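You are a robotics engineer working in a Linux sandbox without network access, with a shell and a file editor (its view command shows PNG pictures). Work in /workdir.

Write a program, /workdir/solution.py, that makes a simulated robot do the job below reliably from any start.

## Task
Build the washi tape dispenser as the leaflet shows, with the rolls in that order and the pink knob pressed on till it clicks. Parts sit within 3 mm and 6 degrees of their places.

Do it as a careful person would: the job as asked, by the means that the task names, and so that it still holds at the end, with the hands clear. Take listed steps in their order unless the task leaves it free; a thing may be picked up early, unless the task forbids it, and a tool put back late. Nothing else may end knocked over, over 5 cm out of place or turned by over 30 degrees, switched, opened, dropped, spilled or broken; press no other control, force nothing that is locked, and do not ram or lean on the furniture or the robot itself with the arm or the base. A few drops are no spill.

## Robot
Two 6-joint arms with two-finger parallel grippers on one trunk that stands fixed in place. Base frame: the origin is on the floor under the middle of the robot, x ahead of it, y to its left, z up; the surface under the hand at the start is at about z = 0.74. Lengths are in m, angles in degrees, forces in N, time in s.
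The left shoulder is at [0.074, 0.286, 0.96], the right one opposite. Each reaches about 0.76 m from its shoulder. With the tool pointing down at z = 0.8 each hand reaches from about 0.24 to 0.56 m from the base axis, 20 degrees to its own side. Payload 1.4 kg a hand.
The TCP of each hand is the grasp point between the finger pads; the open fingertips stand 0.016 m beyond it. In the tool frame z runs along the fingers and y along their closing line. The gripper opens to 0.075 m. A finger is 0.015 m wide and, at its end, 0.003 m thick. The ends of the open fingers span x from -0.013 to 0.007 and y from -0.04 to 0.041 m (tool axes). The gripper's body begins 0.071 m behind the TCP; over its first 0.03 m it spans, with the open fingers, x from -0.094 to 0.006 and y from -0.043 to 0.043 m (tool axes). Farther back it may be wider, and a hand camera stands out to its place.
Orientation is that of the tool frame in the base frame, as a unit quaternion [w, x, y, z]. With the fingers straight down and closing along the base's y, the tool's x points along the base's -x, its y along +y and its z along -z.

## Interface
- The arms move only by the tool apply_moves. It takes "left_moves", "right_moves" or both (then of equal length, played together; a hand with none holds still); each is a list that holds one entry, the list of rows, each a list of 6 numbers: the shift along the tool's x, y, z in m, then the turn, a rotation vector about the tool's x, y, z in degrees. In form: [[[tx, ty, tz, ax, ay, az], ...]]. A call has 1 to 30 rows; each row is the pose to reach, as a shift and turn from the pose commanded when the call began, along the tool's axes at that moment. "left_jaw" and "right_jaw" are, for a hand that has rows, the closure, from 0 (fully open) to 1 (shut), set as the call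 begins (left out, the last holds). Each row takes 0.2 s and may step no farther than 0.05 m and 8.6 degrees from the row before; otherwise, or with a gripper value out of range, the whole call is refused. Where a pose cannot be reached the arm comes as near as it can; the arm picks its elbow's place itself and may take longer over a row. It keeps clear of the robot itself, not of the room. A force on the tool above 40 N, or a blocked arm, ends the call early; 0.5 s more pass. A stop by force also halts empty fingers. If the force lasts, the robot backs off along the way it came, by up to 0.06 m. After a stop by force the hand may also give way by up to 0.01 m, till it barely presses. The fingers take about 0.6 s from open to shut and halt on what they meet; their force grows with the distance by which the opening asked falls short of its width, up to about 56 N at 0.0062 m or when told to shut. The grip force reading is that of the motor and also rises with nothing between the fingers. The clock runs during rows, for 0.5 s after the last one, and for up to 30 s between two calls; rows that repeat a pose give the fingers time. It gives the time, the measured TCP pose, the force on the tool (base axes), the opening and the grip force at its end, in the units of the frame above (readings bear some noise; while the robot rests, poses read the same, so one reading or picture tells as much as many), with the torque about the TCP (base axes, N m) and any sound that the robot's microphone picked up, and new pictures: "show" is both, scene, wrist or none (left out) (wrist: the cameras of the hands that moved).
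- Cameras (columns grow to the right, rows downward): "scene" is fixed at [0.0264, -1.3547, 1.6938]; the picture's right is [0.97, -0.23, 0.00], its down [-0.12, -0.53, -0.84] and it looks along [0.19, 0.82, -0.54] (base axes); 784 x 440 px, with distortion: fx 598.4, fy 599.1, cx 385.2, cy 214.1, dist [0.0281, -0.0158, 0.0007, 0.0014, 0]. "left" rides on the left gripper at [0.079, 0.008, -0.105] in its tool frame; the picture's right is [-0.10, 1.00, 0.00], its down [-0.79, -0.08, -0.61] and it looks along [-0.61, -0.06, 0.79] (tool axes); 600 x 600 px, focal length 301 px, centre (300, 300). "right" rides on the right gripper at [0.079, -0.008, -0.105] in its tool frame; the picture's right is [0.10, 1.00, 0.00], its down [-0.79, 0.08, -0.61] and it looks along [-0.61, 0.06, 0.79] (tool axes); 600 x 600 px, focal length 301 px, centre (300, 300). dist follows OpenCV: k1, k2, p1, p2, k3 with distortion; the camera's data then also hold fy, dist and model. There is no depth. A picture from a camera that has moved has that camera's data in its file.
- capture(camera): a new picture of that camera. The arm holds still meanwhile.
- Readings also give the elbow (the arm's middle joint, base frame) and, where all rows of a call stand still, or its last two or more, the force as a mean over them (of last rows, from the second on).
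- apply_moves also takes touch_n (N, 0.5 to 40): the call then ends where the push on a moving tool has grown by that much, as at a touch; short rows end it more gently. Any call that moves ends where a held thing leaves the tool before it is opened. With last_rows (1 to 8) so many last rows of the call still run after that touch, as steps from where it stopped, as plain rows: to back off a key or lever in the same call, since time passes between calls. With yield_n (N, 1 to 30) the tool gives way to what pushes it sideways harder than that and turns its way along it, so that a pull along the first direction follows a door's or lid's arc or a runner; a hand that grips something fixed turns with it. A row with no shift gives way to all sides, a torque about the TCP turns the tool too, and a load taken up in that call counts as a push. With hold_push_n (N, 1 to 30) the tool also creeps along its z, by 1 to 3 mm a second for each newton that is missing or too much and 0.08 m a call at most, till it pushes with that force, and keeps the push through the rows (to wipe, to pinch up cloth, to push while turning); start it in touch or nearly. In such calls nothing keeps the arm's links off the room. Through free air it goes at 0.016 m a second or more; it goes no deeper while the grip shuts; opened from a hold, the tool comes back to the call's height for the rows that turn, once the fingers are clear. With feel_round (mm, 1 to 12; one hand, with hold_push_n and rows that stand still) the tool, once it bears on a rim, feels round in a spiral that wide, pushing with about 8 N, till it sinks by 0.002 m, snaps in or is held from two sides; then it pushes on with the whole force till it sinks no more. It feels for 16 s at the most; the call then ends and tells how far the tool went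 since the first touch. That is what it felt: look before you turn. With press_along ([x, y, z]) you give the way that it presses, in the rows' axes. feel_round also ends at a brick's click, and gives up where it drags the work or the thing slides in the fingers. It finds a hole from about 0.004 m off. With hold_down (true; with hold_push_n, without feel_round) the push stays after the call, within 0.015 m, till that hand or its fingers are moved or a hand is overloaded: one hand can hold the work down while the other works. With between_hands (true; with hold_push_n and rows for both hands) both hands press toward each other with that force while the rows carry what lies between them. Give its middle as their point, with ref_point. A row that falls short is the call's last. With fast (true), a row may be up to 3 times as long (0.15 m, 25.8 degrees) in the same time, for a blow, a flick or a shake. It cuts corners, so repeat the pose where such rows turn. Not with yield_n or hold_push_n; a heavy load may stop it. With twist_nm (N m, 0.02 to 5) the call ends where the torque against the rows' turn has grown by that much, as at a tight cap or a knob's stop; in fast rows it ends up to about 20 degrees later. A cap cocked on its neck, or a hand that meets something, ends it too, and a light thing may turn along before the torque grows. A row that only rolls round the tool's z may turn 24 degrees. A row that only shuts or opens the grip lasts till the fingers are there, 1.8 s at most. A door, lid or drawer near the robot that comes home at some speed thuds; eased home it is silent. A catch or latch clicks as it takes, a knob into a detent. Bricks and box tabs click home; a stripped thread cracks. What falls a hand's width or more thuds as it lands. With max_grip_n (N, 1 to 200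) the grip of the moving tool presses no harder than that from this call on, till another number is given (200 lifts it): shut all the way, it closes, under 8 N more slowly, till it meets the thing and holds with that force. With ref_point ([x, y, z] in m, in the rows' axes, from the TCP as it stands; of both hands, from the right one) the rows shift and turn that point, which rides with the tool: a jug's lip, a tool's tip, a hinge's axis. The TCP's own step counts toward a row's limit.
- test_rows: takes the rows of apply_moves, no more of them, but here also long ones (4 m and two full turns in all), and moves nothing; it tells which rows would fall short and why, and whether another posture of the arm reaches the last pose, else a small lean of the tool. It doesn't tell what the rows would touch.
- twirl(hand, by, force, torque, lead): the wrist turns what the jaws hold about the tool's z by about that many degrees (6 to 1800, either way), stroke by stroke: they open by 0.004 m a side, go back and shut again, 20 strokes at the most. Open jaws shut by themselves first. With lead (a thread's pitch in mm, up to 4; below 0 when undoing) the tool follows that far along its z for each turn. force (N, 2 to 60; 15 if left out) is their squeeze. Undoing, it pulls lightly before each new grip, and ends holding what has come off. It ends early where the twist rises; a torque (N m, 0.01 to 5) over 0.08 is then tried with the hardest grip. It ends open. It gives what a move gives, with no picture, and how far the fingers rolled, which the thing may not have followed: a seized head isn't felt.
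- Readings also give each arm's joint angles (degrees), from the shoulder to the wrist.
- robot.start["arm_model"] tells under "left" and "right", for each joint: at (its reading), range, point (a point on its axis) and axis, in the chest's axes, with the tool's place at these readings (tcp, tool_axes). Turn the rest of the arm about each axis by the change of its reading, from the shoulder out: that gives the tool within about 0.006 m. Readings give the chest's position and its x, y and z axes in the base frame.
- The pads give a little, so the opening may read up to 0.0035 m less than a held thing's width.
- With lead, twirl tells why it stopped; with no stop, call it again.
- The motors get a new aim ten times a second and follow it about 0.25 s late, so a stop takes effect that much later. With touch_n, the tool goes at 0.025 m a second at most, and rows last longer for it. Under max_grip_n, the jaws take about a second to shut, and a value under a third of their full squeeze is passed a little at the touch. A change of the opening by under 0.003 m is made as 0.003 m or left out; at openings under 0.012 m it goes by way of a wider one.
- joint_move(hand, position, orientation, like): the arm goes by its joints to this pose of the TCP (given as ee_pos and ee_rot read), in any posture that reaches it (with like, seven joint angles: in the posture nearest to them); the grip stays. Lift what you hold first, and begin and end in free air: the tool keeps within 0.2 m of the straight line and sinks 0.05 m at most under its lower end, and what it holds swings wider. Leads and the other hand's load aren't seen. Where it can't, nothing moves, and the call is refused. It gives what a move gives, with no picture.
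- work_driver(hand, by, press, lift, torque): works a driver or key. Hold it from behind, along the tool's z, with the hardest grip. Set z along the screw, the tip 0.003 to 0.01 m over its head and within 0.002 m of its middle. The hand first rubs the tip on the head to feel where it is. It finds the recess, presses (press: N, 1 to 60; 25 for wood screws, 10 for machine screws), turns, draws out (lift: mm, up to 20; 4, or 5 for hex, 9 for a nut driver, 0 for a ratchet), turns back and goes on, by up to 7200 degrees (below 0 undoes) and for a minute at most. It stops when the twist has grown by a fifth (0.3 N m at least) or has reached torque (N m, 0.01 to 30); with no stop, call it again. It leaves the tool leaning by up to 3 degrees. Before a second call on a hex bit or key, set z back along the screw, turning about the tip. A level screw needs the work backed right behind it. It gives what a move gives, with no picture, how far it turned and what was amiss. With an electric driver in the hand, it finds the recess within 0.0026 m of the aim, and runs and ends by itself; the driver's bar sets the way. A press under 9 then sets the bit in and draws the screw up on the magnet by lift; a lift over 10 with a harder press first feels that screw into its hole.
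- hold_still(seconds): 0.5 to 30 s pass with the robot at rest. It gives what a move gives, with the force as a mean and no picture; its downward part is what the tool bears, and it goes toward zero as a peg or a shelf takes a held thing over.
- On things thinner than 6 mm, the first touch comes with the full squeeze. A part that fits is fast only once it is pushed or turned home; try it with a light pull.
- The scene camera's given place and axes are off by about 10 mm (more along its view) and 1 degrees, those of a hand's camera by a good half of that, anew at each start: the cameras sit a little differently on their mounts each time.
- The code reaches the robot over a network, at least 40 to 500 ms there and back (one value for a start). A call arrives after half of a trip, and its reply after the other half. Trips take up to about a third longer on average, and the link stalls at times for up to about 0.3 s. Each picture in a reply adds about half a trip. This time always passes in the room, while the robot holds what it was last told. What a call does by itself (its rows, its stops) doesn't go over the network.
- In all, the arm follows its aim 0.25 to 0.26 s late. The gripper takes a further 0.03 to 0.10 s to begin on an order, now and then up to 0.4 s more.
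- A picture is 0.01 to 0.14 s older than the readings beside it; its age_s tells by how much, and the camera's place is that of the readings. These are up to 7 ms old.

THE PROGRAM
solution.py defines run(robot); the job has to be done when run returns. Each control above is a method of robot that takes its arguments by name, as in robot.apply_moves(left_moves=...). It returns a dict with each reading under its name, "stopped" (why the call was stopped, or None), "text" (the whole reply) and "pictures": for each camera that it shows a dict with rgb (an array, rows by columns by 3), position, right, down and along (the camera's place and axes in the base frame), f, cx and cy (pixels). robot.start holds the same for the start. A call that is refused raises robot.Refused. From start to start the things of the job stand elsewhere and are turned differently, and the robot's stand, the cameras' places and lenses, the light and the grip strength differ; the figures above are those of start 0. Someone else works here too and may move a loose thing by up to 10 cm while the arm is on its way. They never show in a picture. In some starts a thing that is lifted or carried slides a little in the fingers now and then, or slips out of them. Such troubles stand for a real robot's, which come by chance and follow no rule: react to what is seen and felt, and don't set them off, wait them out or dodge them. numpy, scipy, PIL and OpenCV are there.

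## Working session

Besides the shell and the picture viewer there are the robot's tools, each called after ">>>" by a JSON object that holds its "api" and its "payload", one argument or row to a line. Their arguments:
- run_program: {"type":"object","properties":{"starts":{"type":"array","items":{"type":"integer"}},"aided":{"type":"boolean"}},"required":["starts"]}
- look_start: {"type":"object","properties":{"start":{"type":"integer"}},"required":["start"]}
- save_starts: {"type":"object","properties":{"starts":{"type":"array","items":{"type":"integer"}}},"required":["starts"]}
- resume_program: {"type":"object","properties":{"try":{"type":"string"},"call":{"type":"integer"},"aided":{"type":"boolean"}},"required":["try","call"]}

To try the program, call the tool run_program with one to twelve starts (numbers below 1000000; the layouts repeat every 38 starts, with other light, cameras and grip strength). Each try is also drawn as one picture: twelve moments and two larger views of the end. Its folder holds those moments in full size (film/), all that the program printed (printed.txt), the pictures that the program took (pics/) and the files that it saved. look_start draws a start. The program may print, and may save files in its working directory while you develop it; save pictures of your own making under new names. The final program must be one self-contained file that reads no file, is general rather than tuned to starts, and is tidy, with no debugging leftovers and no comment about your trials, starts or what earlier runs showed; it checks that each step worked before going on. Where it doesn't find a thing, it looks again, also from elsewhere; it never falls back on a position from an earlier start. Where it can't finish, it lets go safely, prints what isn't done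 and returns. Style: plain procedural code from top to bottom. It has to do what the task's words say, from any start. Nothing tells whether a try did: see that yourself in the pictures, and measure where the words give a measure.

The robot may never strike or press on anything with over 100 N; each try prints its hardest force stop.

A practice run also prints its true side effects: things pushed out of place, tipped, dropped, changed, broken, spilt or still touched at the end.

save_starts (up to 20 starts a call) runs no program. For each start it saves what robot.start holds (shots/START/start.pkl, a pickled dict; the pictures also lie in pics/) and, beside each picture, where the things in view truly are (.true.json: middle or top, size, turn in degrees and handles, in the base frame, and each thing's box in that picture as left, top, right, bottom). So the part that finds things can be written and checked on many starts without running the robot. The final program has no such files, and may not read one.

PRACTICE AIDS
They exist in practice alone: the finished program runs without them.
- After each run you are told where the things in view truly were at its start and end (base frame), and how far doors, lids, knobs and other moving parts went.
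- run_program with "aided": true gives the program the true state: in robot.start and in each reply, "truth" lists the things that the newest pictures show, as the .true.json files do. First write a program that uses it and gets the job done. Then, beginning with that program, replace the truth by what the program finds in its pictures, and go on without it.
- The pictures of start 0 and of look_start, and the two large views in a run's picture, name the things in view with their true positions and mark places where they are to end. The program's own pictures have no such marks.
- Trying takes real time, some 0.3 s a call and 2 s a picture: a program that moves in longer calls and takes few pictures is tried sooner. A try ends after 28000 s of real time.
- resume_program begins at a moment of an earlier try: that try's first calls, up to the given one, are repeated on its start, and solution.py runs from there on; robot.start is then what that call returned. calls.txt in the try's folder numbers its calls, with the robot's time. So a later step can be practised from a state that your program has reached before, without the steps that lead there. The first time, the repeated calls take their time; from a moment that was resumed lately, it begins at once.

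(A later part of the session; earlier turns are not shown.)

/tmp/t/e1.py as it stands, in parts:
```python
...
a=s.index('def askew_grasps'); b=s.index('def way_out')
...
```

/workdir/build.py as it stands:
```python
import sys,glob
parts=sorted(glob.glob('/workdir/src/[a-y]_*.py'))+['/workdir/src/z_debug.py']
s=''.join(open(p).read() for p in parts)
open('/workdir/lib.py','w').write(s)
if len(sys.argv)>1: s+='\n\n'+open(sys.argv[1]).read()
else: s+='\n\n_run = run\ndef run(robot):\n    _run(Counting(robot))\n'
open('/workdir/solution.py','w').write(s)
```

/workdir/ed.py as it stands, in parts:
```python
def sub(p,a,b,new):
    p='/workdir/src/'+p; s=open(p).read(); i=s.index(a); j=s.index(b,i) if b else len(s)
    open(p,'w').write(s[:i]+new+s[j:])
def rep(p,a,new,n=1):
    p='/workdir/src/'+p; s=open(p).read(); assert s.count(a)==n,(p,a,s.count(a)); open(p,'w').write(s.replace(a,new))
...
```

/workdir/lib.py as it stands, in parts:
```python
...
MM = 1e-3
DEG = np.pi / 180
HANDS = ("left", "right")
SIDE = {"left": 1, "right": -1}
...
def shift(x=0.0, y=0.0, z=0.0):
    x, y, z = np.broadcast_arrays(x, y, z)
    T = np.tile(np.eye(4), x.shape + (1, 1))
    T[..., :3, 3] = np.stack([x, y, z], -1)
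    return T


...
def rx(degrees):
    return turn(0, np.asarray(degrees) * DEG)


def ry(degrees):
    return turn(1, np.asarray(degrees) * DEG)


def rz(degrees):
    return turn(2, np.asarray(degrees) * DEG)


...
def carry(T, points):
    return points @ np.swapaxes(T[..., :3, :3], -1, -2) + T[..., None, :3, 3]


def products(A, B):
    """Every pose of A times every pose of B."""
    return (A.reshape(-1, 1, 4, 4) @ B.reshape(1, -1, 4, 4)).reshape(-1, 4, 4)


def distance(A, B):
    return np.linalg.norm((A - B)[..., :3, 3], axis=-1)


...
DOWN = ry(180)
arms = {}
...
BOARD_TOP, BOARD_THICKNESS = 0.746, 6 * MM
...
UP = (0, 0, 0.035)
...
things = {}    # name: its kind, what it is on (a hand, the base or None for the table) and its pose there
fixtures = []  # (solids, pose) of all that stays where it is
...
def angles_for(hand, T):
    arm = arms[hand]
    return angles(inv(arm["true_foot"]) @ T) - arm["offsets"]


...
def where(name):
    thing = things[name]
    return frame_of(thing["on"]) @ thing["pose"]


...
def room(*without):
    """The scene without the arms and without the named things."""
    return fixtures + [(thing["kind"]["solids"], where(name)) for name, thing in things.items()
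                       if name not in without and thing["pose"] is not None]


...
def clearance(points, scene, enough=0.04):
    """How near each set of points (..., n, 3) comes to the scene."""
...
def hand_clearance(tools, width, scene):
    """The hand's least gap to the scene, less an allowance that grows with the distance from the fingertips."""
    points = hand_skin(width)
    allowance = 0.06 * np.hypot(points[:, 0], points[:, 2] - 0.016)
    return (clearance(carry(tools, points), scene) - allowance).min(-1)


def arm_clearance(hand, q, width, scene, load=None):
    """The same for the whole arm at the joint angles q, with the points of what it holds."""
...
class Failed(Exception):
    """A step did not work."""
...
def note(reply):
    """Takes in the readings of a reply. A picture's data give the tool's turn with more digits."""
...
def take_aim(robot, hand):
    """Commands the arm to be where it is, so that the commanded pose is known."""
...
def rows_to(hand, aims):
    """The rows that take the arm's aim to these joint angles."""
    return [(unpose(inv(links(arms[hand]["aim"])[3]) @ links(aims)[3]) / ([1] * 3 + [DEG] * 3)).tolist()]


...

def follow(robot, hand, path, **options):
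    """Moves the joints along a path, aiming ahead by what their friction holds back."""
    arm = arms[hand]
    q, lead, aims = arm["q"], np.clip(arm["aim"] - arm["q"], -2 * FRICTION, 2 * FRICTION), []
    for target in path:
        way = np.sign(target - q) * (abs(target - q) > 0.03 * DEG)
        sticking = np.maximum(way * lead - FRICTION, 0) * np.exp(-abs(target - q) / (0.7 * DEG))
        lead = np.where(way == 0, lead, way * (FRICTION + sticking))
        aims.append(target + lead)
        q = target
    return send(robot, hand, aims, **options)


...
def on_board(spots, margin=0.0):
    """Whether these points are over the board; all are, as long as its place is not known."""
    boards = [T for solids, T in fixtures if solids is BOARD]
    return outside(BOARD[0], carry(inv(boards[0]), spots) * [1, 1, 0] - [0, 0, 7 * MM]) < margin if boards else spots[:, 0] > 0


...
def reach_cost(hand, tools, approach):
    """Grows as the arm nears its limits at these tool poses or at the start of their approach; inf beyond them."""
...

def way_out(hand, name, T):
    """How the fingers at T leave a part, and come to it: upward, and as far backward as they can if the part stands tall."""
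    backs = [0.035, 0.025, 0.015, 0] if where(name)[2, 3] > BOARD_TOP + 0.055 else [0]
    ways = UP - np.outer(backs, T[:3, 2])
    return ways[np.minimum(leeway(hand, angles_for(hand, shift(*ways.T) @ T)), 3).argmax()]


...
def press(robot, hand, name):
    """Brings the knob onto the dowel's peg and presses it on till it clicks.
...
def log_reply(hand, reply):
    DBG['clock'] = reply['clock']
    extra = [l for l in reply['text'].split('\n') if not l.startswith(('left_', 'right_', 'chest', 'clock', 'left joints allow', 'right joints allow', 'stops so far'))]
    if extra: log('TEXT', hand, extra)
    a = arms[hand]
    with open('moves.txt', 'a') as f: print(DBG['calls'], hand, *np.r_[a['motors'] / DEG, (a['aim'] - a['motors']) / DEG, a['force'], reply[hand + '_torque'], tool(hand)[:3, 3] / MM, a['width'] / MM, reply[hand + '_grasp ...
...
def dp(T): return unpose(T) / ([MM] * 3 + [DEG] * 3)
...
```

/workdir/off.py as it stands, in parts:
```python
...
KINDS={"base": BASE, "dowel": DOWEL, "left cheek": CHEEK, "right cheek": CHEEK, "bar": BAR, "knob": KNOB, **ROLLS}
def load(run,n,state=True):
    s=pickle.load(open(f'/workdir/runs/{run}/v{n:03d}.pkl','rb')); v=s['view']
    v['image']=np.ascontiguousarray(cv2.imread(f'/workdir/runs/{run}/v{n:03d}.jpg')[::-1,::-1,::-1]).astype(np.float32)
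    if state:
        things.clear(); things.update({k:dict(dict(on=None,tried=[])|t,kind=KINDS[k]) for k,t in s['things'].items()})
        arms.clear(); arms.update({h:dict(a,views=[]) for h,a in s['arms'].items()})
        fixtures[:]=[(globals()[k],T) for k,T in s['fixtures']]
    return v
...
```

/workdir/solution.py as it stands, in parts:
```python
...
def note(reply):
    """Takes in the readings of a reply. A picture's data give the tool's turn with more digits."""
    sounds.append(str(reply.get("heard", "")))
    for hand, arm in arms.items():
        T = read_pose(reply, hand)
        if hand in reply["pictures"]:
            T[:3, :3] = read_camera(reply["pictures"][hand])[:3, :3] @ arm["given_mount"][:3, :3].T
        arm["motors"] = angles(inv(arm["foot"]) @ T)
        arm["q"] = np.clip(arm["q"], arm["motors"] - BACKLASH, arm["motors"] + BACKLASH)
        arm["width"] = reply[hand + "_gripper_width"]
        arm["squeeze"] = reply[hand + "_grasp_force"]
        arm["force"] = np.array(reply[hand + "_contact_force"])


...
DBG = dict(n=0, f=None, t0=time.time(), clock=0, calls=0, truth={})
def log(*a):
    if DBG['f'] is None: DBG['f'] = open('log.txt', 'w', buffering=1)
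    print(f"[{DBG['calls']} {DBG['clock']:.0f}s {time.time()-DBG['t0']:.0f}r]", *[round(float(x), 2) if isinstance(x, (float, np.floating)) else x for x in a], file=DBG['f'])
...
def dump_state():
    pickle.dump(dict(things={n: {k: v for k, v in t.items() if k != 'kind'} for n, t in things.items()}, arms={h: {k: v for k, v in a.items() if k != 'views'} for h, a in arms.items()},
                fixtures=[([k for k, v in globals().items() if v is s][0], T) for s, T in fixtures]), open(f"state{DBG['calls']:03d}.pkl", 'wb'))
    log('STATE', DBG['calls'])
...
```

```bash
cd /workdir; sed -n 280,600p src/h_hands.py
```

```text
def entry(name, end, aside):
    """A part's way into its place, in the base's frame: one end of its foot goes in first and finds the end wall."""
    axis, half, foot, depth, tilt = things[name]["kind"]["tenon"]
    along, across = np.eye(3)[axis] * end, np.eye(3)[1 - axis]
    edge = shift(*(half * along + [0, 0, foot]))
    sunk, past = depth - min(2 * half * np.sin(tilt * DEG) + MM, 6 * MM), (1.5, 4.5)[axis]
    stages = np.array([(1, -2.5, depth + 5 * MM), (1, -2.5, sunk), (1, past, sunk - MM), (0.5, 0.7 * past, sunk / 2 - 2.5 * MM), (0, 0, -4 * MM)])
    steps = [stages[0]] + [step for a, b, n in zip(stages, stages[1:], (5, 4, 3, 3)) for step in np.linspace(a, b, n + 1)[1:]]
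    return np.array([shift(*(along * inward * MM * bool(tilt) + across * aside + [0, 0, height])) @ GOALS[name] @ edge
                     @ pose(np.r_[0, 0, 0, np.cross([0, 0, 1], along) * lean * tilt * DEG]) @ inv(edge) for lean, inward, height in steps])


def is_seated(name):
    """Whether a part stands in its mortise, pocket or slot."""
    X = inv(where("base")) @ where(name)
    return np.linalg.norm(offset(name)) < 3.5 * MM and abs(X[1, 1]) > 0.988 and (name in ROLLS or X[2, 2] > 0.988)


def is_down(view, name):
    """Whether a held part has gone into its place: by the readings or, as it may have slid, by the picture."""
    at_goal, as_held = [measure(view, name, T, (1, 1, 1, 2, 2, 2))[1] for T in (where("base") @ GOALS[name], where(name))]
    return offset(name)[2] < 4 * MM or at_goal > max(0.6, as_held + 0.05)


def seat(robot, hand, name):
    """Lowers a part into its mortise, pocket or slot."""
    goal = where("base") @ GOALS[name]
    spin = inv(goal) @ carrying_pose(hand, name, goal, UP, 3 * MM)

    def tools(poses):
        return where("base") @ poses @ spin @ inv(things[name]["pose"])

    end = min((1, -1), key=lambda end: reach_cost(hand, tools(entry(name, end, 0)[0]), UP))
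    for aside in np.array([0, 0, 0.5, -0.5, 0, 1, -1]) * MM:
        inspect(robot, hand, name, shift(z=0.012) @ where("base") @ entry(name, end, 0)[0] @ spin)
        come_down(robot, hand, shift(z=0.008) @ tools(entry(name, end, 0)[0]))
        view = snap(robot, hand)
        see_base(view)
        see_grip(view, name, 0.8)
        way = tools(entry(name, end, aside))
        follow(robot, hand, angles_for(hand, np.concatenate([way[:1], way])))
        view = snap(robot, hand)
        see_base(view)
        log("down", name, aside / MM, offset(name) / MM, arms[hand]["force"])
        if is_down(view, name):
            break
        slide(robot, hand, shift(z=0.012) @ way[0])
    else:
        raise Failed(f"the {name} does not go in")
    let_go(robot, hand, name, 4 * MM if name in ROLLS else 11 * MM, "base")
    things[name]["pose"] = GOALS[name]
    view = snap(robot, hand)
    see_base(view)
    T, sureness = measure(view, name, where(name), (1, 1, 2, 3, 3, 3))
    log("seated", name, sureness, dp(inv(where(name)) @ T))
    record(name, T)
    if sureness < 0.28 or not is_seated(name):
        lose(name)
        raise Failed(f"the {name} is not in its place")
    things[name].update(on="base", pose=GOALS[name])


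def axle_pose(out, x=0.0, z=0.0):
    """The dowel's pose in the base's frame, so far out of its place; its tip is off by x and z at the right cheek."""
    hole = shift(AXLE_X, CHEEK_Y, AXLE_Z)
    return hole @ turn(2, x / (2 * CHEEK_Y)) @ turn(0, -z / (2 * CHEEK_Y)) @ inv(hole) @ shift(y=out) @ GOALS["dowel"]


def peg_shows(view):
    """Whether the dowel's peg stands well out of the right cheek: it is a brighter red than what lies on both sides of it."""
    cheek, _ = measure(view, "right cheek", where("right cheek"), (0.5, 4, 0.7, 7, 0.7, 1), search=True)
    X = inv(view["camera"]) @ cheek
    x, _, z = inv(X)[:3, 3]
    spots = np.array([(across + k, y, 4.2) for across in (-8, 0, 8) for k in (-1, 0, 1) for y in (-12, -12.5, -13)]) * MM
    one_side, peg, other_side = sample(view["image"], pixels(view, carry(X @ turn(1, np.arctan2(x, z)), spots)))[:, 0].reshape(3, -1).mean(1)
    log("peg", peg / max(one_side, other_side), (cheek - where("right cheek"))[:3, 3] / MM)
    return peg > 1.25 * max(one_side, other_side)


def thread(robot, hand, name):
    """Pushes the dowel through the cheeks and rolls. Where it sticks, it is drawn back and aimed a little aside.

    The right cheek gives way to a light push, so the right hand's camera watches the dowel come through it.
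    """
    goal = where("base") @ GOALS[name]
    spin = inv(goal) @ carrying_pose(hand, name, goal, DOWEL["approach"], 3 * MM)

    def tool_for(out, x=0.0, z=0.0):
        return where("base") @ (shift(x, 0, z) @ axle_pose(out) if out > 0.13 else axle_pose(out, x, z)) @ spin @ inv(things[name]["pose"])

    inspect(robot, hand, name, shift(z=0.02) @ where("base") @ axle_pose(0.18) @ spin)
    for out, move in ((0.18, travel), (0.175, slide)):
        move(robot, hand, tool_for(out))
        view = snap(robot, hand)
        see_base(view)
        see_grip(view, name)
    for out in (0.142, 0.11, 0.08, 0.05, 0.026, 0.014):
        for x, z in SEARCH:
            if out > 0.13:
                settle(robot, hand, tool_for(0.162, x, z), MM)
                log("dowel before", dp(inv(where("base") @ GOALS[name] @ spin) @ where(name)))
            slide(robot, hand, tool_for(out, x, z), pace=0.2)
            see_base(snap(robot, hand))
            log("dowel at", out, dp(inv(where("base") @ GOALS[name] @ spin) @ where(name)), arms[hand]["force"])
            if offset(name)[1] < out + 3.5 * MM:
                break
            slide(robot, hand, tool_for(offset(name)[1] + 0.008), pace=0.2)
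        else:
            raise Failed("the dowel does not go through")
    beside = where("base") @ shift(0, -0.03, 0.015) @ GOALS["knob"]
    travel(robot, "right", best_hold("right", "knob", beside, KNOB_GRASPS[5], (0, 0, 0)))
    for k, (x, z) in enumerate(SEARCH):
        slide(robot, hand, tool_for(-min(k + 1, 6) * MM, x, z + 0.5 * MM), pace=0.2)
        log("dowel at", 0, dp(inv(where("base") @ GOALS[name] @ spin) @ where(name)), arms[hand]["force"])
        if peg_shows(snap(robot, "right")):
            break
        slide(robot, hand, tool_for(0.016), pace=0.2)
        see_base(snap(robot, hand))
    else:
        raise Failed("the dowel does not go through the right cheek")
    let_go(robot, hand, name, 11 * MM, "base")
    things[name]["pose"] = GOALS[name]


def back_dowel(robot):
    """The left hand takes the dowel by its head and holds it home, to bear the push on the knob."""
    holds = [hold for hold in DOWEL["grasps"] if hold["final"]]
    costs, _ = hold_costs("left", dict(DOWEL, grasps=holds), where("dowel")[None], room("dowel"), UP, PLAY)
    hold = holds[np.argmin(costs[0] + [hold["cost"] for hold in holds])]
    set_jaw(robot, "left", hold["width"] + PLAY)
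    travel(robot, "left", shift(*UP) @ best_hold("left", "dowel", where("dowel"), hold))
    view = snap(robot, "left")
    see_base(view)
    T, sureness = measure(view, "dowel", where("dowel"), (0.7, 5, 0.7, 0.5, 0.1, 0.5), search=True)
    out = max(0, (T - where("dowel"))[1, 3]) * (sureness > 0.4)
    home = best_hold("left", "dowel", where("dowel"), hold)
    slide(robot, "left", shift(y=out) @ home)
    settle(robot, "left", shift(y=out) @ home, MM)
    set_jaw(robot, "left", 0, DOWEL["squeeze"])
    if abs(arms["left"]["width"] - hold["width"]) > 4 * MM:
        raise Failed("the fingers missed the dowel's head")
    if out > 2 * MM:
        slide(robot, "left", home, pace=0.1)


def push_together(robot, rests, force):
    """From their aims at rest, both hands push toward each other along the dowel. False if they were stopped."""
    aims, T = {}, where("dowel")
    for hand, arm in arms.items():
        levers = ((tool_at(hand, arm["q"] + 1e-5 * np.eye(6)) - tool(hand)) @ inv(tool(hand)) @ T)[:, :3, 3] / 1e-5
        aims[hand] = rests[hand] + levers @ T[:3, :3] @ [0, -SIDE[hand], -0.1] * force / STIFFNESS
    steps = min(28, 3 + int(max(abs(aims[hand] - arms[hand]["aim"]).max() for hand in HANDS) / DEG))
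    shares = np.minimum(np.arange(1, steps + 3) / steps, 1)[:, None]
    reply = robot.apply_moves(**{hand + "_moves": rows_to(hand, arm["aim"] + shares * (aims[hand] - arm["aim"])) for hand, arm in arms.items()})
    note(reply)
    for hand, arm in arms.items():
        arm["aim"] = aims[hand]
        log_reply(hand, reply)
        if reply["stopped"]:
            take_aim(robot, hand)
    return not reply["stopped"]


def press(robot, hand, name):
    """Brings the knob onto the dowel's peg and presses it on till it clicks.

    Tilted, the knob wipes down over the peg's tip till the tip drops into its hole. Then it is set straight.
    """
    goal = where("base") @ GOALS[name]
    spin = inv(goal) @ carrying_pose(hand, name, goal, KNOB["approach"], 3 * MM)
    mouth = GOALS[name] @ shift(y=8.75 * MM)

    def tool_for(x, out, z, tilt):
        return where("base") @ shift(x * MM, -out * MM, z * MM) @ about(mouth, rx(-tilt)) @ GOALS[name] @ spin @ inv(things[name]["pose"])

    inspect(robot, hand, name, shift(0, -0.03, 0.02) @ goal @ spin)
    come_down(robot, hand, tool_for(0, 27, 0, 0))
    back_dowel(robot)
    backing = tool("left")
    sounds.clear()
    for k, aside in enumerate((0, 0, -2, 2, -3.5, 3.5)):
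        slide(robot, hand, tool_for(0, 24, 0, 0), pace=0.3)
        view = snap(robot, hand)
        see_base(view)
        if not peg_shows(view) and k > 0:
            record("dowel", where("dowel"))
            raise Failed("the dowel is not home")
        if not see_grip(view, name, 0.55) and k > 0:
            raise Failed("the knob has turned in the fingers")
        way = angles_for(hand, np.array([tool_for(aside, *stage) for stage in KNOB_WAY]))
        follow(robot, hand, way[:2], pace=0.3)
        follow(robot, hand, way[2:], pace=0.05)
        _, y, z = offset(name)
        log("peck", aside, offset(name) / MM, (tool("left") - backing)[1, 3] / MM)
        if np.hypot(min(0, y - (tool("left") - backing)[1, 3]), 1.5 * z) < 6.2 * MM:
            rests = {side: arms[side]["aim"] for side in HANDS}
            for force in range(8, 33, 4):
                if not push_together(robot, rests, force) or clicked():
                    break
                log("push", force, offset(name) / MM, arms["left"]["force"], arms["right"]["force"])
            push_together(robot, rests, 0)
        if clicked():
            break
    else:
        raise Failed("the knob does not click on")
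    let_go(robot, hand, name, PLAY, "base")
    things[name]["pose"] = GOALS[name]
    lift_clear(robot, "left")


def clicked():
    return any("snap" in sound or "click" in sound for sound in sounds)


# ---------------------------------------------------------------- the job

def lift_clear(robot, hand):
    """Raises a hand that is down among the things or close to the trunk. Fingers shut on what they do not carry open first."""
    arm = arms[hand]
    take_aim(robot, hand)
    cramped = arm_clearance(hand, arm["q"], arm["width"], fixtures[:1]) < 0.01
    if cramped or tool(hand)[2, 3] < BOARD_TOP + 0.09:
        if arm["squeeze"] > 3 and not held_by(hand):
            set_jaw(robot, hand, arm["width"] + 8 * MM)
        draw_off(robot, hand)
        for way in (shift(0.03 * cramped, 0, 0.035) @ tool(hand), tool(hand) @ shift(z=-0.035)):
            if leeway(hand, angles_for(hand, way)) > -2:
                return slide(robot, hand, way)


def recover(robot):
    """After a failed step: frees the hands and makes sure of the base."""
    for hand in sorted(HANDS, key=lambda hand: held_by(hand) is None):
        lift_clear(robot, hand)
    if not things["base"]["seen"]:
        find_base_again(robot)
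    for hand in HANDS:
        if held_by(hand):
            park(robot, OTHER[hand])
            put_away(robot, hand)


def advance(robot, name):
    """Takes a part, or an earlier one that has left its place, to its place or a step nearer to it."""
    name = next(key for key in GOALS if key == name or things[key]["on"] != "base")
    lost = [key for key in GOALS if things[key]["pose"] is None]
    part = (lost or in_the_way(name) or [name])[0]
    if lost:
        find(robot, part)
        if "tenon" in things[part]["kind"] and is_seated(part):
            things[part].update(on="base", pose=GOALS[part])
        return
    hand, hold, stop = plan(part) or leaning_plan(part)
    pick(robot, hand, part, hold)
    if part != name or "aligned" in hold:
        put_away(robot, hand)
    elif stop is not None:
        set_down(robot, hand, part, stop)
    else:
        {"dowel": thread, "knob": press}.get(name, seat)(robot, hand, name)


def install(robot, name):
    trouble = None
    for _ in range(32):
        try:
            if trouble:
                recover(robot)
            trouble = None
            advance(robot, name)
        except (Failed, robot.Refused) as why:
            log("FAILED", why)
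            trouble = why
        if things[name]["on"] == "base" and not trouble:
            return dump_state()
    raise Failed(trouble or f"the {name} does not get to its place")


def withdraw(robot):
    """Sets down what the hands still hold and parks them."""
    for step in (lift_clear, put_away, put_away, lower_and_release, park):
        for hand in HANDS:
            try:
                if step in (lift_clear, park) or held_by(hand):
                    step(robot, hand)
            except (Failed, robot.Refused) as why:
                log("FAILED", why)
                continue


def run(robot):
    begin(robot)
    try:
        survey(robot)
        dump_state()
        for name in GOALS:
            install(robot, name)
    except (Failed, robot.Refused) as why:
        log("GAVE UP", why)
        print(f"Stopped, as {why}. Not in place:", ", ".join(name for name in GOALS if things[name]["on"] != "base"))
    withdraw(robot)
```

```bash
cd /workdir; cat > final.py <<'EOF'
import glob,re,ast,subprocess
s=''.join(open(p).read() for p in sorted(glob.glob('/workdir/src/[a-y]_*.py')))
s=re.sub(r'return log_view\((.*)\)\n', r'return \1\n', s)
s=s.replace('return dump_state()','return')
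s=s.replace('except (Failed, robot.Refused) as why:\n                log("FAILED", why)\n                continue','except (Failed, robot.Refused):\n                continue')
out=[l for l in s.split('\n') if not re.match(r'\s*(log|log_reply|log_fit|dump_state)\(', l) and 'arm["force"] =' not in l]
s='\n'.join(out)
assert not re.search(r'\b(log_\w+|dp|DBG|dump_state)\b|[^.\w]log\(', s)
ast.parse(s)
open('/workdir/solution.py','w').write(s)
# unused names
t=ast.parse(s)
top={n.name for n in t.body if isinstance(n,(ast.FunctionDef,ast.ClassDef))}|{x.id for n in t.body if isinstance(n,ast.Assign) for tt in n.targets for x in ast.walk(tt) if isinstance(x,ast.Name)}
used={x.id for x in ast.walk(t) if isinstance(x,ast.Name) and isinstance(x.ctx,ast.Load)}
print('unused top', top-used-{'run'})
for f in [n for n in ast.walk(t) if isinstance(n,ast.FunctionDef)]:
    st={x.id for x in ast.walk(f) if isinstance(x,ast.Name) and isinstance(x.ctx,ast.Store)}|{a.arg for a in f.args.args}|{h.name for h in ast.walk(f) if isinstance(h,ast.ExceptHandler) and h.name}
    ld={x.id for x in ast.walk(f) if isinstance(x,ast.Name) and isinstance(x.ctx,ast.Load)}
    if st-ld-{'_'}: print(f.name, st-ld-{'_'})
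print(len(s.split('\n')),'lines; longest',max(map(len,s.split('\n'))), 'over 140:', sum(len(l)>140 for l in s.split('\n')))
EOF
python3 final.py; cp solution.py final_0700.py
```

```text
unused top {'FLOOR_Z'}
1858 lines; longest 149 over 140: 8
```

```bash
cd /workdir; ls exp | tail -40; cat resume.py; grep -n "STATE" runs/055_start310/log.txt; grep -n "spot\|calibrated" runs/055_start310/log.txt | tail -14
```

```text
a.py
bar.py
clampsee.py
clampvar.py
closeup.py
feel.py
first.py
hook.py
nudge.py
plat.py
rep.py
seat.py
survey.py
sweep.py
# resume.py run statefile exp : builds solution.py with an embedded state
import sys,pickle,subprocess,base64
run,st,exp=sys.argv[1:4]
subprocess.run(['python3','build.py',exp])
s=pickle.load(open(f'runs/{run}/{st}.pkl','rb')); s.pop('view',None)
open('solution.py','a').write('''

STATE=pickle.loads(__import__('base64').b64decode(%r))
def restore(robot):
    K={"base": BASE, "dowel": DOWEL, "left cheek": CHEEK, "right cheek": CHEEK, "bar": BAR, "knob": KNOB, **ROLLS}
    things.update({k:dict(dict(tried=[])|t,kind=K[k]) for k,t in STATE['things'].items()})
    arms.update({h:dict(a,views=[]) for h,a in STATE['arms'].items()})
    fixtures[:]=[(globals()[k],T) for k,T in STATE['fixtures']]
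    return Counting(robot)
''' % base64.b64encode(pickle.dumps(s)))
print('calls',s.get('calls'))
198:[46 114s 194r] STATE 46
230:[71 186s 254r] STATE 71
251:[88 221s 304r] STATE 88
284:[120 300s 410r] STATE 120
315:[150 372s 494r] STATE 150
345:[183 455s 600r] STATE 183
378:[213 530s 692r] STATE 213
408:[242 600s 761r] STATE 242
441:[271 670s 815r] STATE 271
481:[304 733s 896r] STATE 304
503:[342 820s 1012r] STATE 342
44:[38 96s 71r] calibrated 0.46 [421.3  -25.61 746.  ]
47:[40 101s 76r] calibrated 0.45 [421.28 -25.62 746.  ]
49:[40 101s 78r] calibrated 0.5 [421.7  -24.94 746.  ]
61:[46 114s 131r] spot dowel [256.   -24.09 767.07]
69:[46 114s 137r] spot left cheek [ 282.01 -194.6   779.69]
93:[46 114s 156r] spot right cheek [285.71 146.68 779.39]
141:[46 114s 184r] spot bar [188.38   3.6  745.05]
149:[46 114s 185r] spot knob [ 226.62 -184.72  754.54]
157:[46 114s 187r] spot red [ 456.09 -358.85  753.54]
165:[46 114s 188r] spot orange [493.34 132.4  753.39]
173:[46 114s 190r] spot yellow [ 344.19 -266.47  753.39]
181:[46 114s 191r] spot green [502.34 318.33 753.37]
189:[46 114s 193r] spot blue [ 517.56 -162.94  753.43]
197:[46 114s 194r] spot purple [236.62 212.59 753.46]
```

>>> {"api": "look_start", "payload": {
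  "start": 6
}}

```text
clock: 0.0
left_ee_pos: [0.2699, 0.0438, 0.9664]
left_ee_rot: [0.003, 0.002, 1.0, 0.0]
left_contact_force: [-0.6, 0.7, 0.0]
left_torque: [0.01, -0.02, 0.02]
left_gripper_width: 0.075
left_grasp_force: 0.0
left_joint angles: [45.4, 19.4, 0.0, 84.8, 75.6, 90.2, 45.2]
left_elbow: [0.136, 0.223, 1.209]
right_ee_pos: [0.2998, -0.2562, 0.9866]
right_ee_rot: [0.002, 0.0, 1.0, 0.003]
right_contact_force: [1.2, -0.8, 0.0]
right_torque: [0.0, -0.03, 0.0]
right_gripper_width: 0.075
right_grasp_force: 0.1
right_joint angles: [8.7, 3.1, 0.0, 99.9, 76.8, 89.8, 8.6]
right_elbow: [0.0939, -0.2949, 1.2238]
chest position: [-0.0, 0.0001, 0.9599]
chest axes: [[1.0, 0.0, 0.0], [0.0, 1.0, 0.0], [0.0, 0.0, 1.0]]
pictures: runs/056_start6/pics/000_scene.png, runs/056_start6/pics/000_right.png, runs/056_start6/pics/000_left.png
```

```bash
cd /workdir; cat exp/hook.py exp/plat.py exp/nudge.py | head -150; tail -5 runs/055_start310/log.txt; grep -n "agreed bar" runs/055_start310/log.txt | head -5
```

```text
def run(robot):
    robot=restore(robot); things['base']['seen']=True
    lose('bar')
    recover(robot)
    set_jaw(robot,'right',FULL_OPENING)
    def shot(k):
        for c in ('scene','right'):
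            p=robot.capture(camera=c)['pictures'][c]['rgb']; cv2.imwrite(f's{k}{c}.png',p[...,::-1])
    shot(0)
    h='right'
    goal=np.array([21.3,42.3,76.8,35.5,-0.3,-4.9])*DEG
    follow(robot,h,np.repeat(route(h,goal),2,axis=0),rest=0)
    shot(1)
    send(robot,h,[arms[h]['aim']])
    shot(2)
import re
def run(robot):
    robot=restore(robot); things['base']['seen']=True
    for hand in HANDS: take_aim(robot,hand)
    hand='left'
    park(robot,OTHER[hand])
    travel(robot,hand,shift(0.3,0.0,0.86)@DOWN)
    w=0.06; set_jaw(robot,hand,w)
    for skew in (0,20,35,45,55,65):
      for lean in (0,8):
        out=[]
        for t in (-45,-30,-15,0,15,30,45):
            xs=np.arange(210,140,-3)
            R=rz(-90+skew)@rx(lean)@ry(-t)@DOWN
            if (R[:3,1][0]*R[:3,1][2])>0: R=rz(-90+skew)@rx(-lean)@ry(-t)@DOWN
            c=carry(R,np.array([[x,s*w/2,0.016] for x in (-.0068,.0047) for s in (1,-1)]))
            s=-1 if R[0,1]>0 else 1
            near=carry(R,np.array([[x,s*w/2,0.016] for x in (-.0068,.0047)])); p=near[near[:,0].argmax()]
            T=shift(xs*MM-p[0],0.0,0.742-c[:,2].min())@R
            way=angles(inv(arms[hand]['foot'])@T)
            if leeway(hand,way).min()<0: out.append('  --   '); continue
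            r=robot.test_rows(**{hand+'_moves':rows_to(hand,way)})
            m=re.search(r'\(row (\d+): ([^;]*); short by ([0-9.]+)',r['text'])
            g=arm_clearance(hand,angles_for(hand,T),w,fixtures[:1])
            out.append(f"{xs[int(m[1])-1]+float(m[3])*1000 if m else 0:.0f}/{xs[np.argmax(g<0)]+1}")
        log(skew,lean,*out)
import itertools
SCATTER=np.array([.12,.25,.2,.2,.15,.15])*DEG
def nudge(robot,hand,T,gain,rest=1):
    arm=arms[hand]; q=arm['q']; now=tool(hand); scale=np.array([MM]*3+[2*DEG]*3)
    J=(unpose(inv(now)@tool_at(hand,q+1e-5*np.eye(6)))/1e-5/scale).T; want=unpose(inv(now)@T)/scale
    best=(want@want,np.zeros(6))
    for used in itertools.product((False,True),repeat=6):
        used=np.array(used)
        if not used.any(): continue
        d=np.zeros(6); d[used]=np.linalg.lstsq(J[:,used],want,rcond=None)[0]
        cost=((J@d-want)**2).sum()+gain*((J*SCATTER)[:,used]**2).sum()
        if cost<best[0]: best=(cost,d)
    d=best[1]
    send(robot,hand,[arm['motors']+d+np.sign(d)*FRICTION],rest=rest)
    return d
def run(robot):
    robot=restore(robot); hand='right'
    for h in HANDS: take_aim(robot,h)
    park(robot,'left')
    rng=np.random.default_rng(0)
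    for q in ([10,52,74,70,44,-100],[34,36,85,40,-8,-32]):
        T0=tool_at(hand,np.array(q)*DEG); travel(robot,hand,T0)
        for mode in ('slide',1,0.3):
            E=[]
            for k in range(14):
                T=shift(*rng.uniform(-2.5,2.5,3)*MM)@T0
                es=[]
                for i in range(2):
                    q1=arms[hand]['q']
                    if mode=='slide': slide(robot,hand,T); d=0*q1
                    else: d=nudge(robot,hand,T,mode)
                    es.append((tool(hand)-T)[:3,3]/MM)
                    log('N',mode,d/DEG,(arms[hand]['q']-q1)/DEG,es[-1])
                E.append(es)
            E=np.array(E); log('RES',mode,np.sqrt((E**2).mean(0)).ravel(),dp(inv(T0)@tool(hand))[3:])
[489 1193s 1332r] measure bar 0.73 0.73 0.0 [-0.28 -0.11  0.11] [-3.14  0.29 -3.39]
[489 1193s 1333r] measure bar 0.46 0.7 0.0 [-0.2   0.    0.14] [ 0.04 -0.27  0.13]
[489 1193s 1333r] agreed bar 0 0.88 [181.91   3.91 747.23  -1.82  86.07  -5.68]
[489 1193s 1333r] agreed bar 0 0.01 [387.69 -26.38 765.66   0.15   0.57  -0.78]
[489 1193s 1333r] GAVE UP the bar does not get to its place
523:[354 850s 1038r] agreed bar 0 0.86 [ 189.02    2.03  739.74 -125.92    1.54  127.75]
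524:[354 850s 1038r] agreed bar 0 0.0 [387.69 -26.38 765.66   0.15   0.57  -0.78]
544:[363 870s 1059r] agreed bar 0 0.71 [ 188.59    4.62  746.61 -142.1     1.82  109.93]
545:[363 870s 1059r] agreed bar 0 0.0 [387.69 -26.38 765.66   0.15   0.57  -0.78]
580:[363 870s 1061r] agreed bar 1 0.71 [ 188.59    4.62  746.63 -142.09    1.81  109.92]
```

View /workdir/runs/056_start6/pics/000_scene.png

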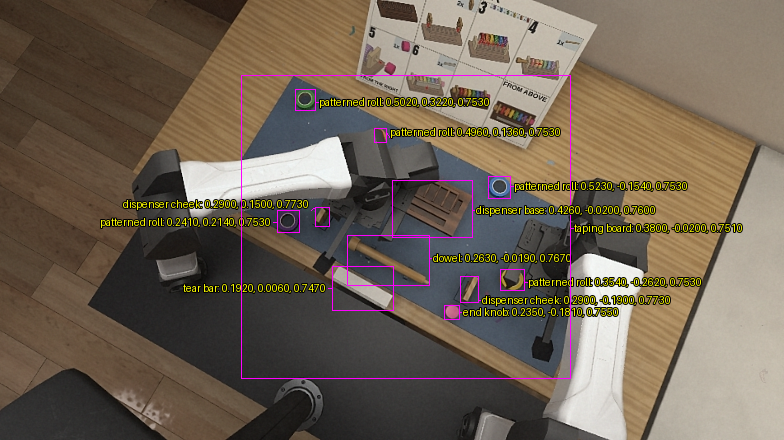

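```bash
cd /workdir; python3 - <<'EOF'
import pickle,json,glob
L=pickle.load(open('layouts.pkl','rb'))
print(type(L)); 
l=L[6]
print(l if len(str(l))<2500 else str(l)[:2500])
EOF
grep -n "VIEW" runs/055_start310/log.txt | sed -n '95,112p'
```

```text
<class 'dict'>
[{'name': 'dispenser cheek', 'centre': [0.29, 0.15, 0.773], 'size': [0.01, 0.052, 0.053], 'yaw': -90.0, 'tilt': 0, 'foot_top_z': [0.747, 0.8], 'box': [390, 156, 421, 225]}, {'name': 'dispenser cheek', 'centre': [0.29, -0.19, 0.773], 'size': [0.01, 0.052, 0.053], 'yaw': -90.0, 'tilt': 0, 'foot_top_z': [0.747, 0.8], 'box': [24, 183, 89, 251]}, {'name': 'patterned roll', 'centre': [0.463, -0.35, 0.753], 'size': [0.045, 0.045, 0.015], 'yaw': -159.0, 'tilt': 0, 'foot_top_z': [0.746, 0.761], 'box': [8, 317, 51, 347]}, {'name': 'patterned roll', 'centre': [0.496, 0.136, 0.753], 'size': [0.045, 0.045, 0.015], 'yaw': -124.0, 'tilt': 0, 'foot_top_z': [0.746, 0.761], 'box': [352, 311, 379, 341]}, {'name': 'patterned roll', 'centre': [0.354, -0.262, 0.753], 'size': [0.045, 0.045, 0.015], 'yaw': -111.0, 'tilt': 0, 'foot_top_z': [0.746, 0.761], 'box': [18, 244, 69, 282]}, {'name': 'patterned roll', 'centre': [0.502, 0.322, 0.753], 'size': [0.045, 0.045, 0.015], 'yaw': -45.0, 'tilt': 0, 'foot_top_z': [0.746, 0.761], 'box': [477, 306, 515, 335]}, {'name': 'patterned roll', 'centre': [0.523, -0.154, 0.753], 'size': [0.045, 0.045, 0.015], 'yaw': -111.0, 'tilt': 0, 'foot_top_z': [0.746, 0.761]}, {'name': 'patterned roll', 'centre': [0.241, 0.214, 0.753], 'size': [0.045, 0.045, 0.015], 'yaw': -170.0, 'tilt': 0, 'foot_top_z': [0.746, 0.761], 'box': [445, 92, 504, 151]}, {'name': 'dowel', 'centre': [0.263, -0.019, 0.767], 'size': [0.029, 0.029, 0.185], 'yaw': 0.0, 'tilt': 90, 'foot_top_z': [0.75, 0.784], 'box': [129, 147, 324, 188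]}, {'name': 'tear bar', 'centre': [0.192, 0.006, 0.747], 'size': [0.13, 0.014, 0.033], 'yaw': -91.0, 'tilt': 90, 'foot_top_z': [0.74, 0.754], 'box': [159, 45, 318, 104]}, {'name': 'end knob', 'centre': [0.235, -0.181, 0.755], 'size': [0.029, 0.029, 0.018], 'yaw': -90.0, 'tilt': 0, 'foot_top_z': [0.746, 0.764], 'box': [28, 131, 74, 169]}, {'name': 'taping board', 'centre': [0.38, -0.02, 0.751], 'size': [0.8, 0.33, 0.023], 'yaw': -90.0, 'tilt': 0, 'foot_top_z': [0.74, 0.763], 'box': [0, 76, 600, 367]}, {'name': 'dispenser base', 'centre': [0.426, -0.02, 0.76], 'size': [0.184, 0.1, 0.028], 'yaw': -90.0, 'tilt': 0, 'foot_top_z': [0.746, 0.774], 'box': [172, 256, 325, 330]}]
527:[359 859s 1048r] VIEW 94 left
528:[361 864s 1053r] VIEW 95 left
529:[363 870s 1059r] VIEW 96 left
826:[368 906s 1127r] VIEW 97 left
827:[370 911s 1132r] VIEW 98 left
828:[372 916s 1138r] VIEW 99 left
847:[377 926s 1147r] VIEW 100 left
848:[379 932s 1151r] VIEW 101 left
849:[381 937s 1155r] VIEW 102 left
868:[386 947s 1166r] VIEW 103 left
869:[388 952s 1169r] VIEW 104 left
870:[390 957s 1173r] VIEW 105 left
889:[395 967s 1181r] VIEW 106 left
890:[397 972s 1184r] VIEW 107 left
891:[399 978s 1187r] VIEW 108 left
947:[404 988s 1197r] VIEW 109 left
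948:[406 994s 1200r] VIEW 110 left
949:[408 998s 1203r] VIEW 111 left
```

```bash
cd /workdir; cp -r src src_055; cat ed.py; cat off.py | head -60
```

```text
def sub(p,a,b,new):
    p='/workdir/src/'+p; s=open(p).read(); i=s.index(a); j=s.index(b,i) if b else len(s)
    open(p,'w').write(s[:i]+new+s[j:])
def rep(p,a,new,n=1):
    p='/workdir/src/'+p; s=open(p).read(); assert s.count(a)==n,(p,a,s.count(a)); open(p,'w').write(s.replace(a,new))
A,B,C,D,E,F,G,H='a_math.py b_shapes.py c_parts.py d_world.py e_vision.py f_survey.py g_plan.py h_hands.py'.split()
import os,sys
exec(open('/workdir/lib.py').read())
FITS=[]
def log(*a):
    if VERB: print(*[round(float(x),2) if isinstance(x,(float,np.floating)) else x for x in a])
VERB=False
def log_fit(view,T,points,good): FITS.append((view,pixels(view,carry(inv(view['camera'])@T,points)),good))
KINDS={"base": BASE, "dowel": DOWEL, "left cheek": CHEEK, "right cheek": CHEEK, "bar": BAR, "knob": KNOB, **ROLLS}
def load(run,n,state=True):
    s=pickle.load(open(f'/workdir/runs/{run}/v{n:03d}.pkl','rb')); v=s['view']
    v['image']=np.ascontiguousarray(cv2.imread(f'/workdir/runs/{run}/v{n:03d}.jpg')[::-1,::-1,::-1]).astype(np.float32)
    if state:
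        things.clear(); things.update({k:dict(dict(on=None,tried=[])|t,kind=KINDS[k]) for k,t in s['things'].items()})
        arms.clear(); arms.update({h:dict(a,views=[]) for h,a in s['arms'].items()})
        fixtures[:]=[(globals()[k],T) for k,T in s['fixtures']]
    return v
def pic(view,sc=1,crop=None,fits=True,im=None):
    im=view['image'] if im is None else im
    im=(255*(im[::-1,::-1,::-1].clip(0,255)/255.)**0.75).astype(np.uint8); im=cv2.resize(im,None,fx=sc,fy=sc,interpolation=cv2.INTER_CUBIC if sc>1 else cv2.INTER_AREA)
    for v,uv,good in FITS if fits else []:
        if v is view:
            for u,g in zip(uv,good): cv2.circle(im,tuple(((599.5-u)*sc*16-8).astype(int).tolist()),12 if sc>1 else 6,(0,255,0) if g else (0,0,255),-1,cv2.LINE_AA,4)
    if crop: x0,y0,x1,y1=[int(c*sc) for c in crop]; im=im[y0:y1,x0:x1]
    return im
def sheet(ims,cols):
    H=max(i.shape[0] for i in ims); W=max(i.shape[1] for i in ims)
    ims=[cv2.copyMakeBorder(i,0,H-i.shape[0],0,W-i.shape[1],0) for i in ims]
    while len(ims)%cols: ims.append(0*ims[0])
    cv2.imwrite('/workdir/v/m.jpg',np.vstack([np.hstack(ims[i:i+cols]) for i in range(0,len(ims),cols)]),[1,90])

LAY=pickle.load(open('/workdir/layouts.pkl','rb'))
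def layout(k):
    load('010_start0',19)
    for a in arms.values(): a.update(true_foot=a['foot'],offsets=np.zeros(6),q=a['park'],width=0.075)
    L=LAY[k]; get=lambda n:[t for t in L if t['name']==n]
    d=get('dowel')[0]['centre']; B=shift(d[0]+.163,d[1],BOARD_TOP); del fixtures[2:]
    for t in things.values(): t.update(on=None,pose=None)
    place_base(B); fixtures[3:]=[(LEAFLET_ROOM,B@shift(0.16,0,-.006))]
    things['dowel']['pose']=B@shift(-.163,0,.021); fixtures.append((DOWEL_RESTS,where('dowel')))
    for h in HANDS: things[h+' cheek']['pose']=B@shift(-.136,.17*SIDE[h],.033); fixtures.append((CHEEK_HOLDER,where(h+' cheek')))
    def tilt(t): return ry(-t['tilt'])
    for n,t in zip(ROLLS,get('patterned roll')): things[n]['pose']=shift(*t['centre'])@tilt(t)@rx(-90)
    for t in get('end knob'): things['knob']['pose']=shift(*t['centre'][:2],t['centre'][2]+.001)@tilt(t)@rx(-90)
    for t in get('tear bar'): things['bar']['pose']=shift(*t['centre'][:2],t['centre'][2]-.002*(t['tilt']<10))@rz(t['yaw']+90)@ry(t['tilt'])
```

```bash
cd /workdir; python3 - <<'EOF'
exec(open('/workdir/ed.py').read())
rep(D,'''def follow(robot, hand, path, **options):
''','''def send_both(robot, aims):
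    """Sends both arms' aims through as many joint angles each. False if they were stopped."""
    reply = robot.apply_moves(**{hand + "_moves": rows_to(hand, aims[hand]) for hand in HANDS})
    note(reply)
    for hand, arm in arms.items():
        arm["aim"] = aims[hand][-1]
        log_reply(hand, reply)
        if reply["stopped"] or "out of reach" in reply["text"]:
            take_aim(robot, hand)
    return not reply["stopped"]


def follow(robot, hand, path, **options):
''')
sub(H,'''    reply = robot.apply_moves(**{hand + "_moves": rows_to(hand, arm["aim"] + shares''','''def press(''','''    return send_both(robot, {hand: arm["aim"] + shares * (aims[hand] - arm["aim"]) for hand, arm in arms.items()})


''')
rep(G,'''def way_out(''','''def carry_plan(name):
    """For lifting a long part by its ends: the shortest shift to a free place on the board, and each hand's pose next to its end."""
    T, scene = where(name), room(name)
    shifts = shift(*np.meshgrid(np.arange(0.03, 0.2, 0.01), np.arange(-0.06, 0.061, 0.02)), BOARD_THICKNESS).reshape(-1, 4, 4)
    points = carry(shifts @ T, things[name]["kind"]["skin"])
    free = (clearance(points, scene[3:], 0.02).min(1) > 0.012) & on_board(points.reshape(-1, 3)).reshape(len(shifts), -1).all(1)
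    turns = products(products(rz(np.arange(-90, 91, 15)), ry(np.arange(-45, 46, 15))), rx(np.arange(-45, 46, 15)) @ DOWN)
    for move in sorted(shifts[free], key=lambda move: distance(move, shift())):
        chosen = {}
        for hand in HANDS:
            outward = T[:3, 1] * np.sign(T[1, 1]) * SIDE[hand]
            tip = T[:3, 3] + outward * (things[name]["kind"]["skin"][:, 1].max() + 0.012)
            tools = shift(*tip) @ turns[abs(turns[:, :3, 2] @ outward + 0.55) < 0.15] @ shift(z=-0.016)
            cost = reach_cost(hand, tools, UP) + reach_cost(hand, move @ tools, UP)
            gap = np.minimum(*[arm_clearance(hand, angles_for(hand, U @ tools), 0, scene + [(things[name]["kind"]["solids"], U @ T)])
                               for U in (shift(), move)])
            cost[(gap < 0) | (hand_clearance(tools, 0, fixtures[:1]) < 0.012)] = np.inf
            log("carry plan", hand, move[:3, 3] / MM, np.isfinite(cost).sum(), cost.min())
            if np.isfinite(cost.min()):
                chosen[hand] = tools[cost.argmin()]
        if len(chosen) == 2:
            return move[:3, 3], chosen
    raise Failed(f"the {name} is out of reach")


def way_out(''')
EOF
python3 build.py; cat > t_carry.py <<'EOF'
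exec(open('/workdir/off.py').read())
s=pickle.load(open('runs/055_start310/state342.pkl','rb'))
things.update({k:dict(t,kind=KINDS[k]) for k,t in s['things'].items()}); arms.update({h:dict(a,views=[]) for h,a in s['arms'].items()}); fixtures[:]=[(globals()[k],T) for k,T in s['fixtures']]
VERB=True
print(dp(where('bar')))
m,c=carry_plan('bar')
for h,T in c.items(): print(h,T[:3,:3].T.ravel(),T[:3,3]/MM,angles_for(h,T)/DEG,angles_for(h,shift(*m)@T)/DEG, hand_clearance(T,0,fixtures[:1]))
EOF
time python3 t_carry.py | tail -20
```

```text
[ 188.38    3.6   745.05 -128.66    1.56  124.67]
carry plan left [120.   0.   6.] 3 0.33
carry plan right [120.   0.   6.] 2 0.39
left [-0.22  0.84 -0.5   0.9  -0.02 -0.43 -0.37 -0.55 -0.75] [196.06  89.34 756.93] [-36.29  25.66 138.65  12.76 -42.77 -47.09] [-24.85  41.07 106.81  39.44 -42.19 -62.42] 0.013177161118412526
right [-0.   -0.87 -0.5  -0.87 -0.25  0.43 -0.5   0.43 -0.75] [194.64 -80.31 757.18] [ 41.28  30.39 129.4   25.38  41.69  58.  ] [29.56 46.38 96.84 51.59 39.21 72.96] 0.020888400390872253
real	0m0.985s
user	0m0.992s
sys	0m0.098s
```

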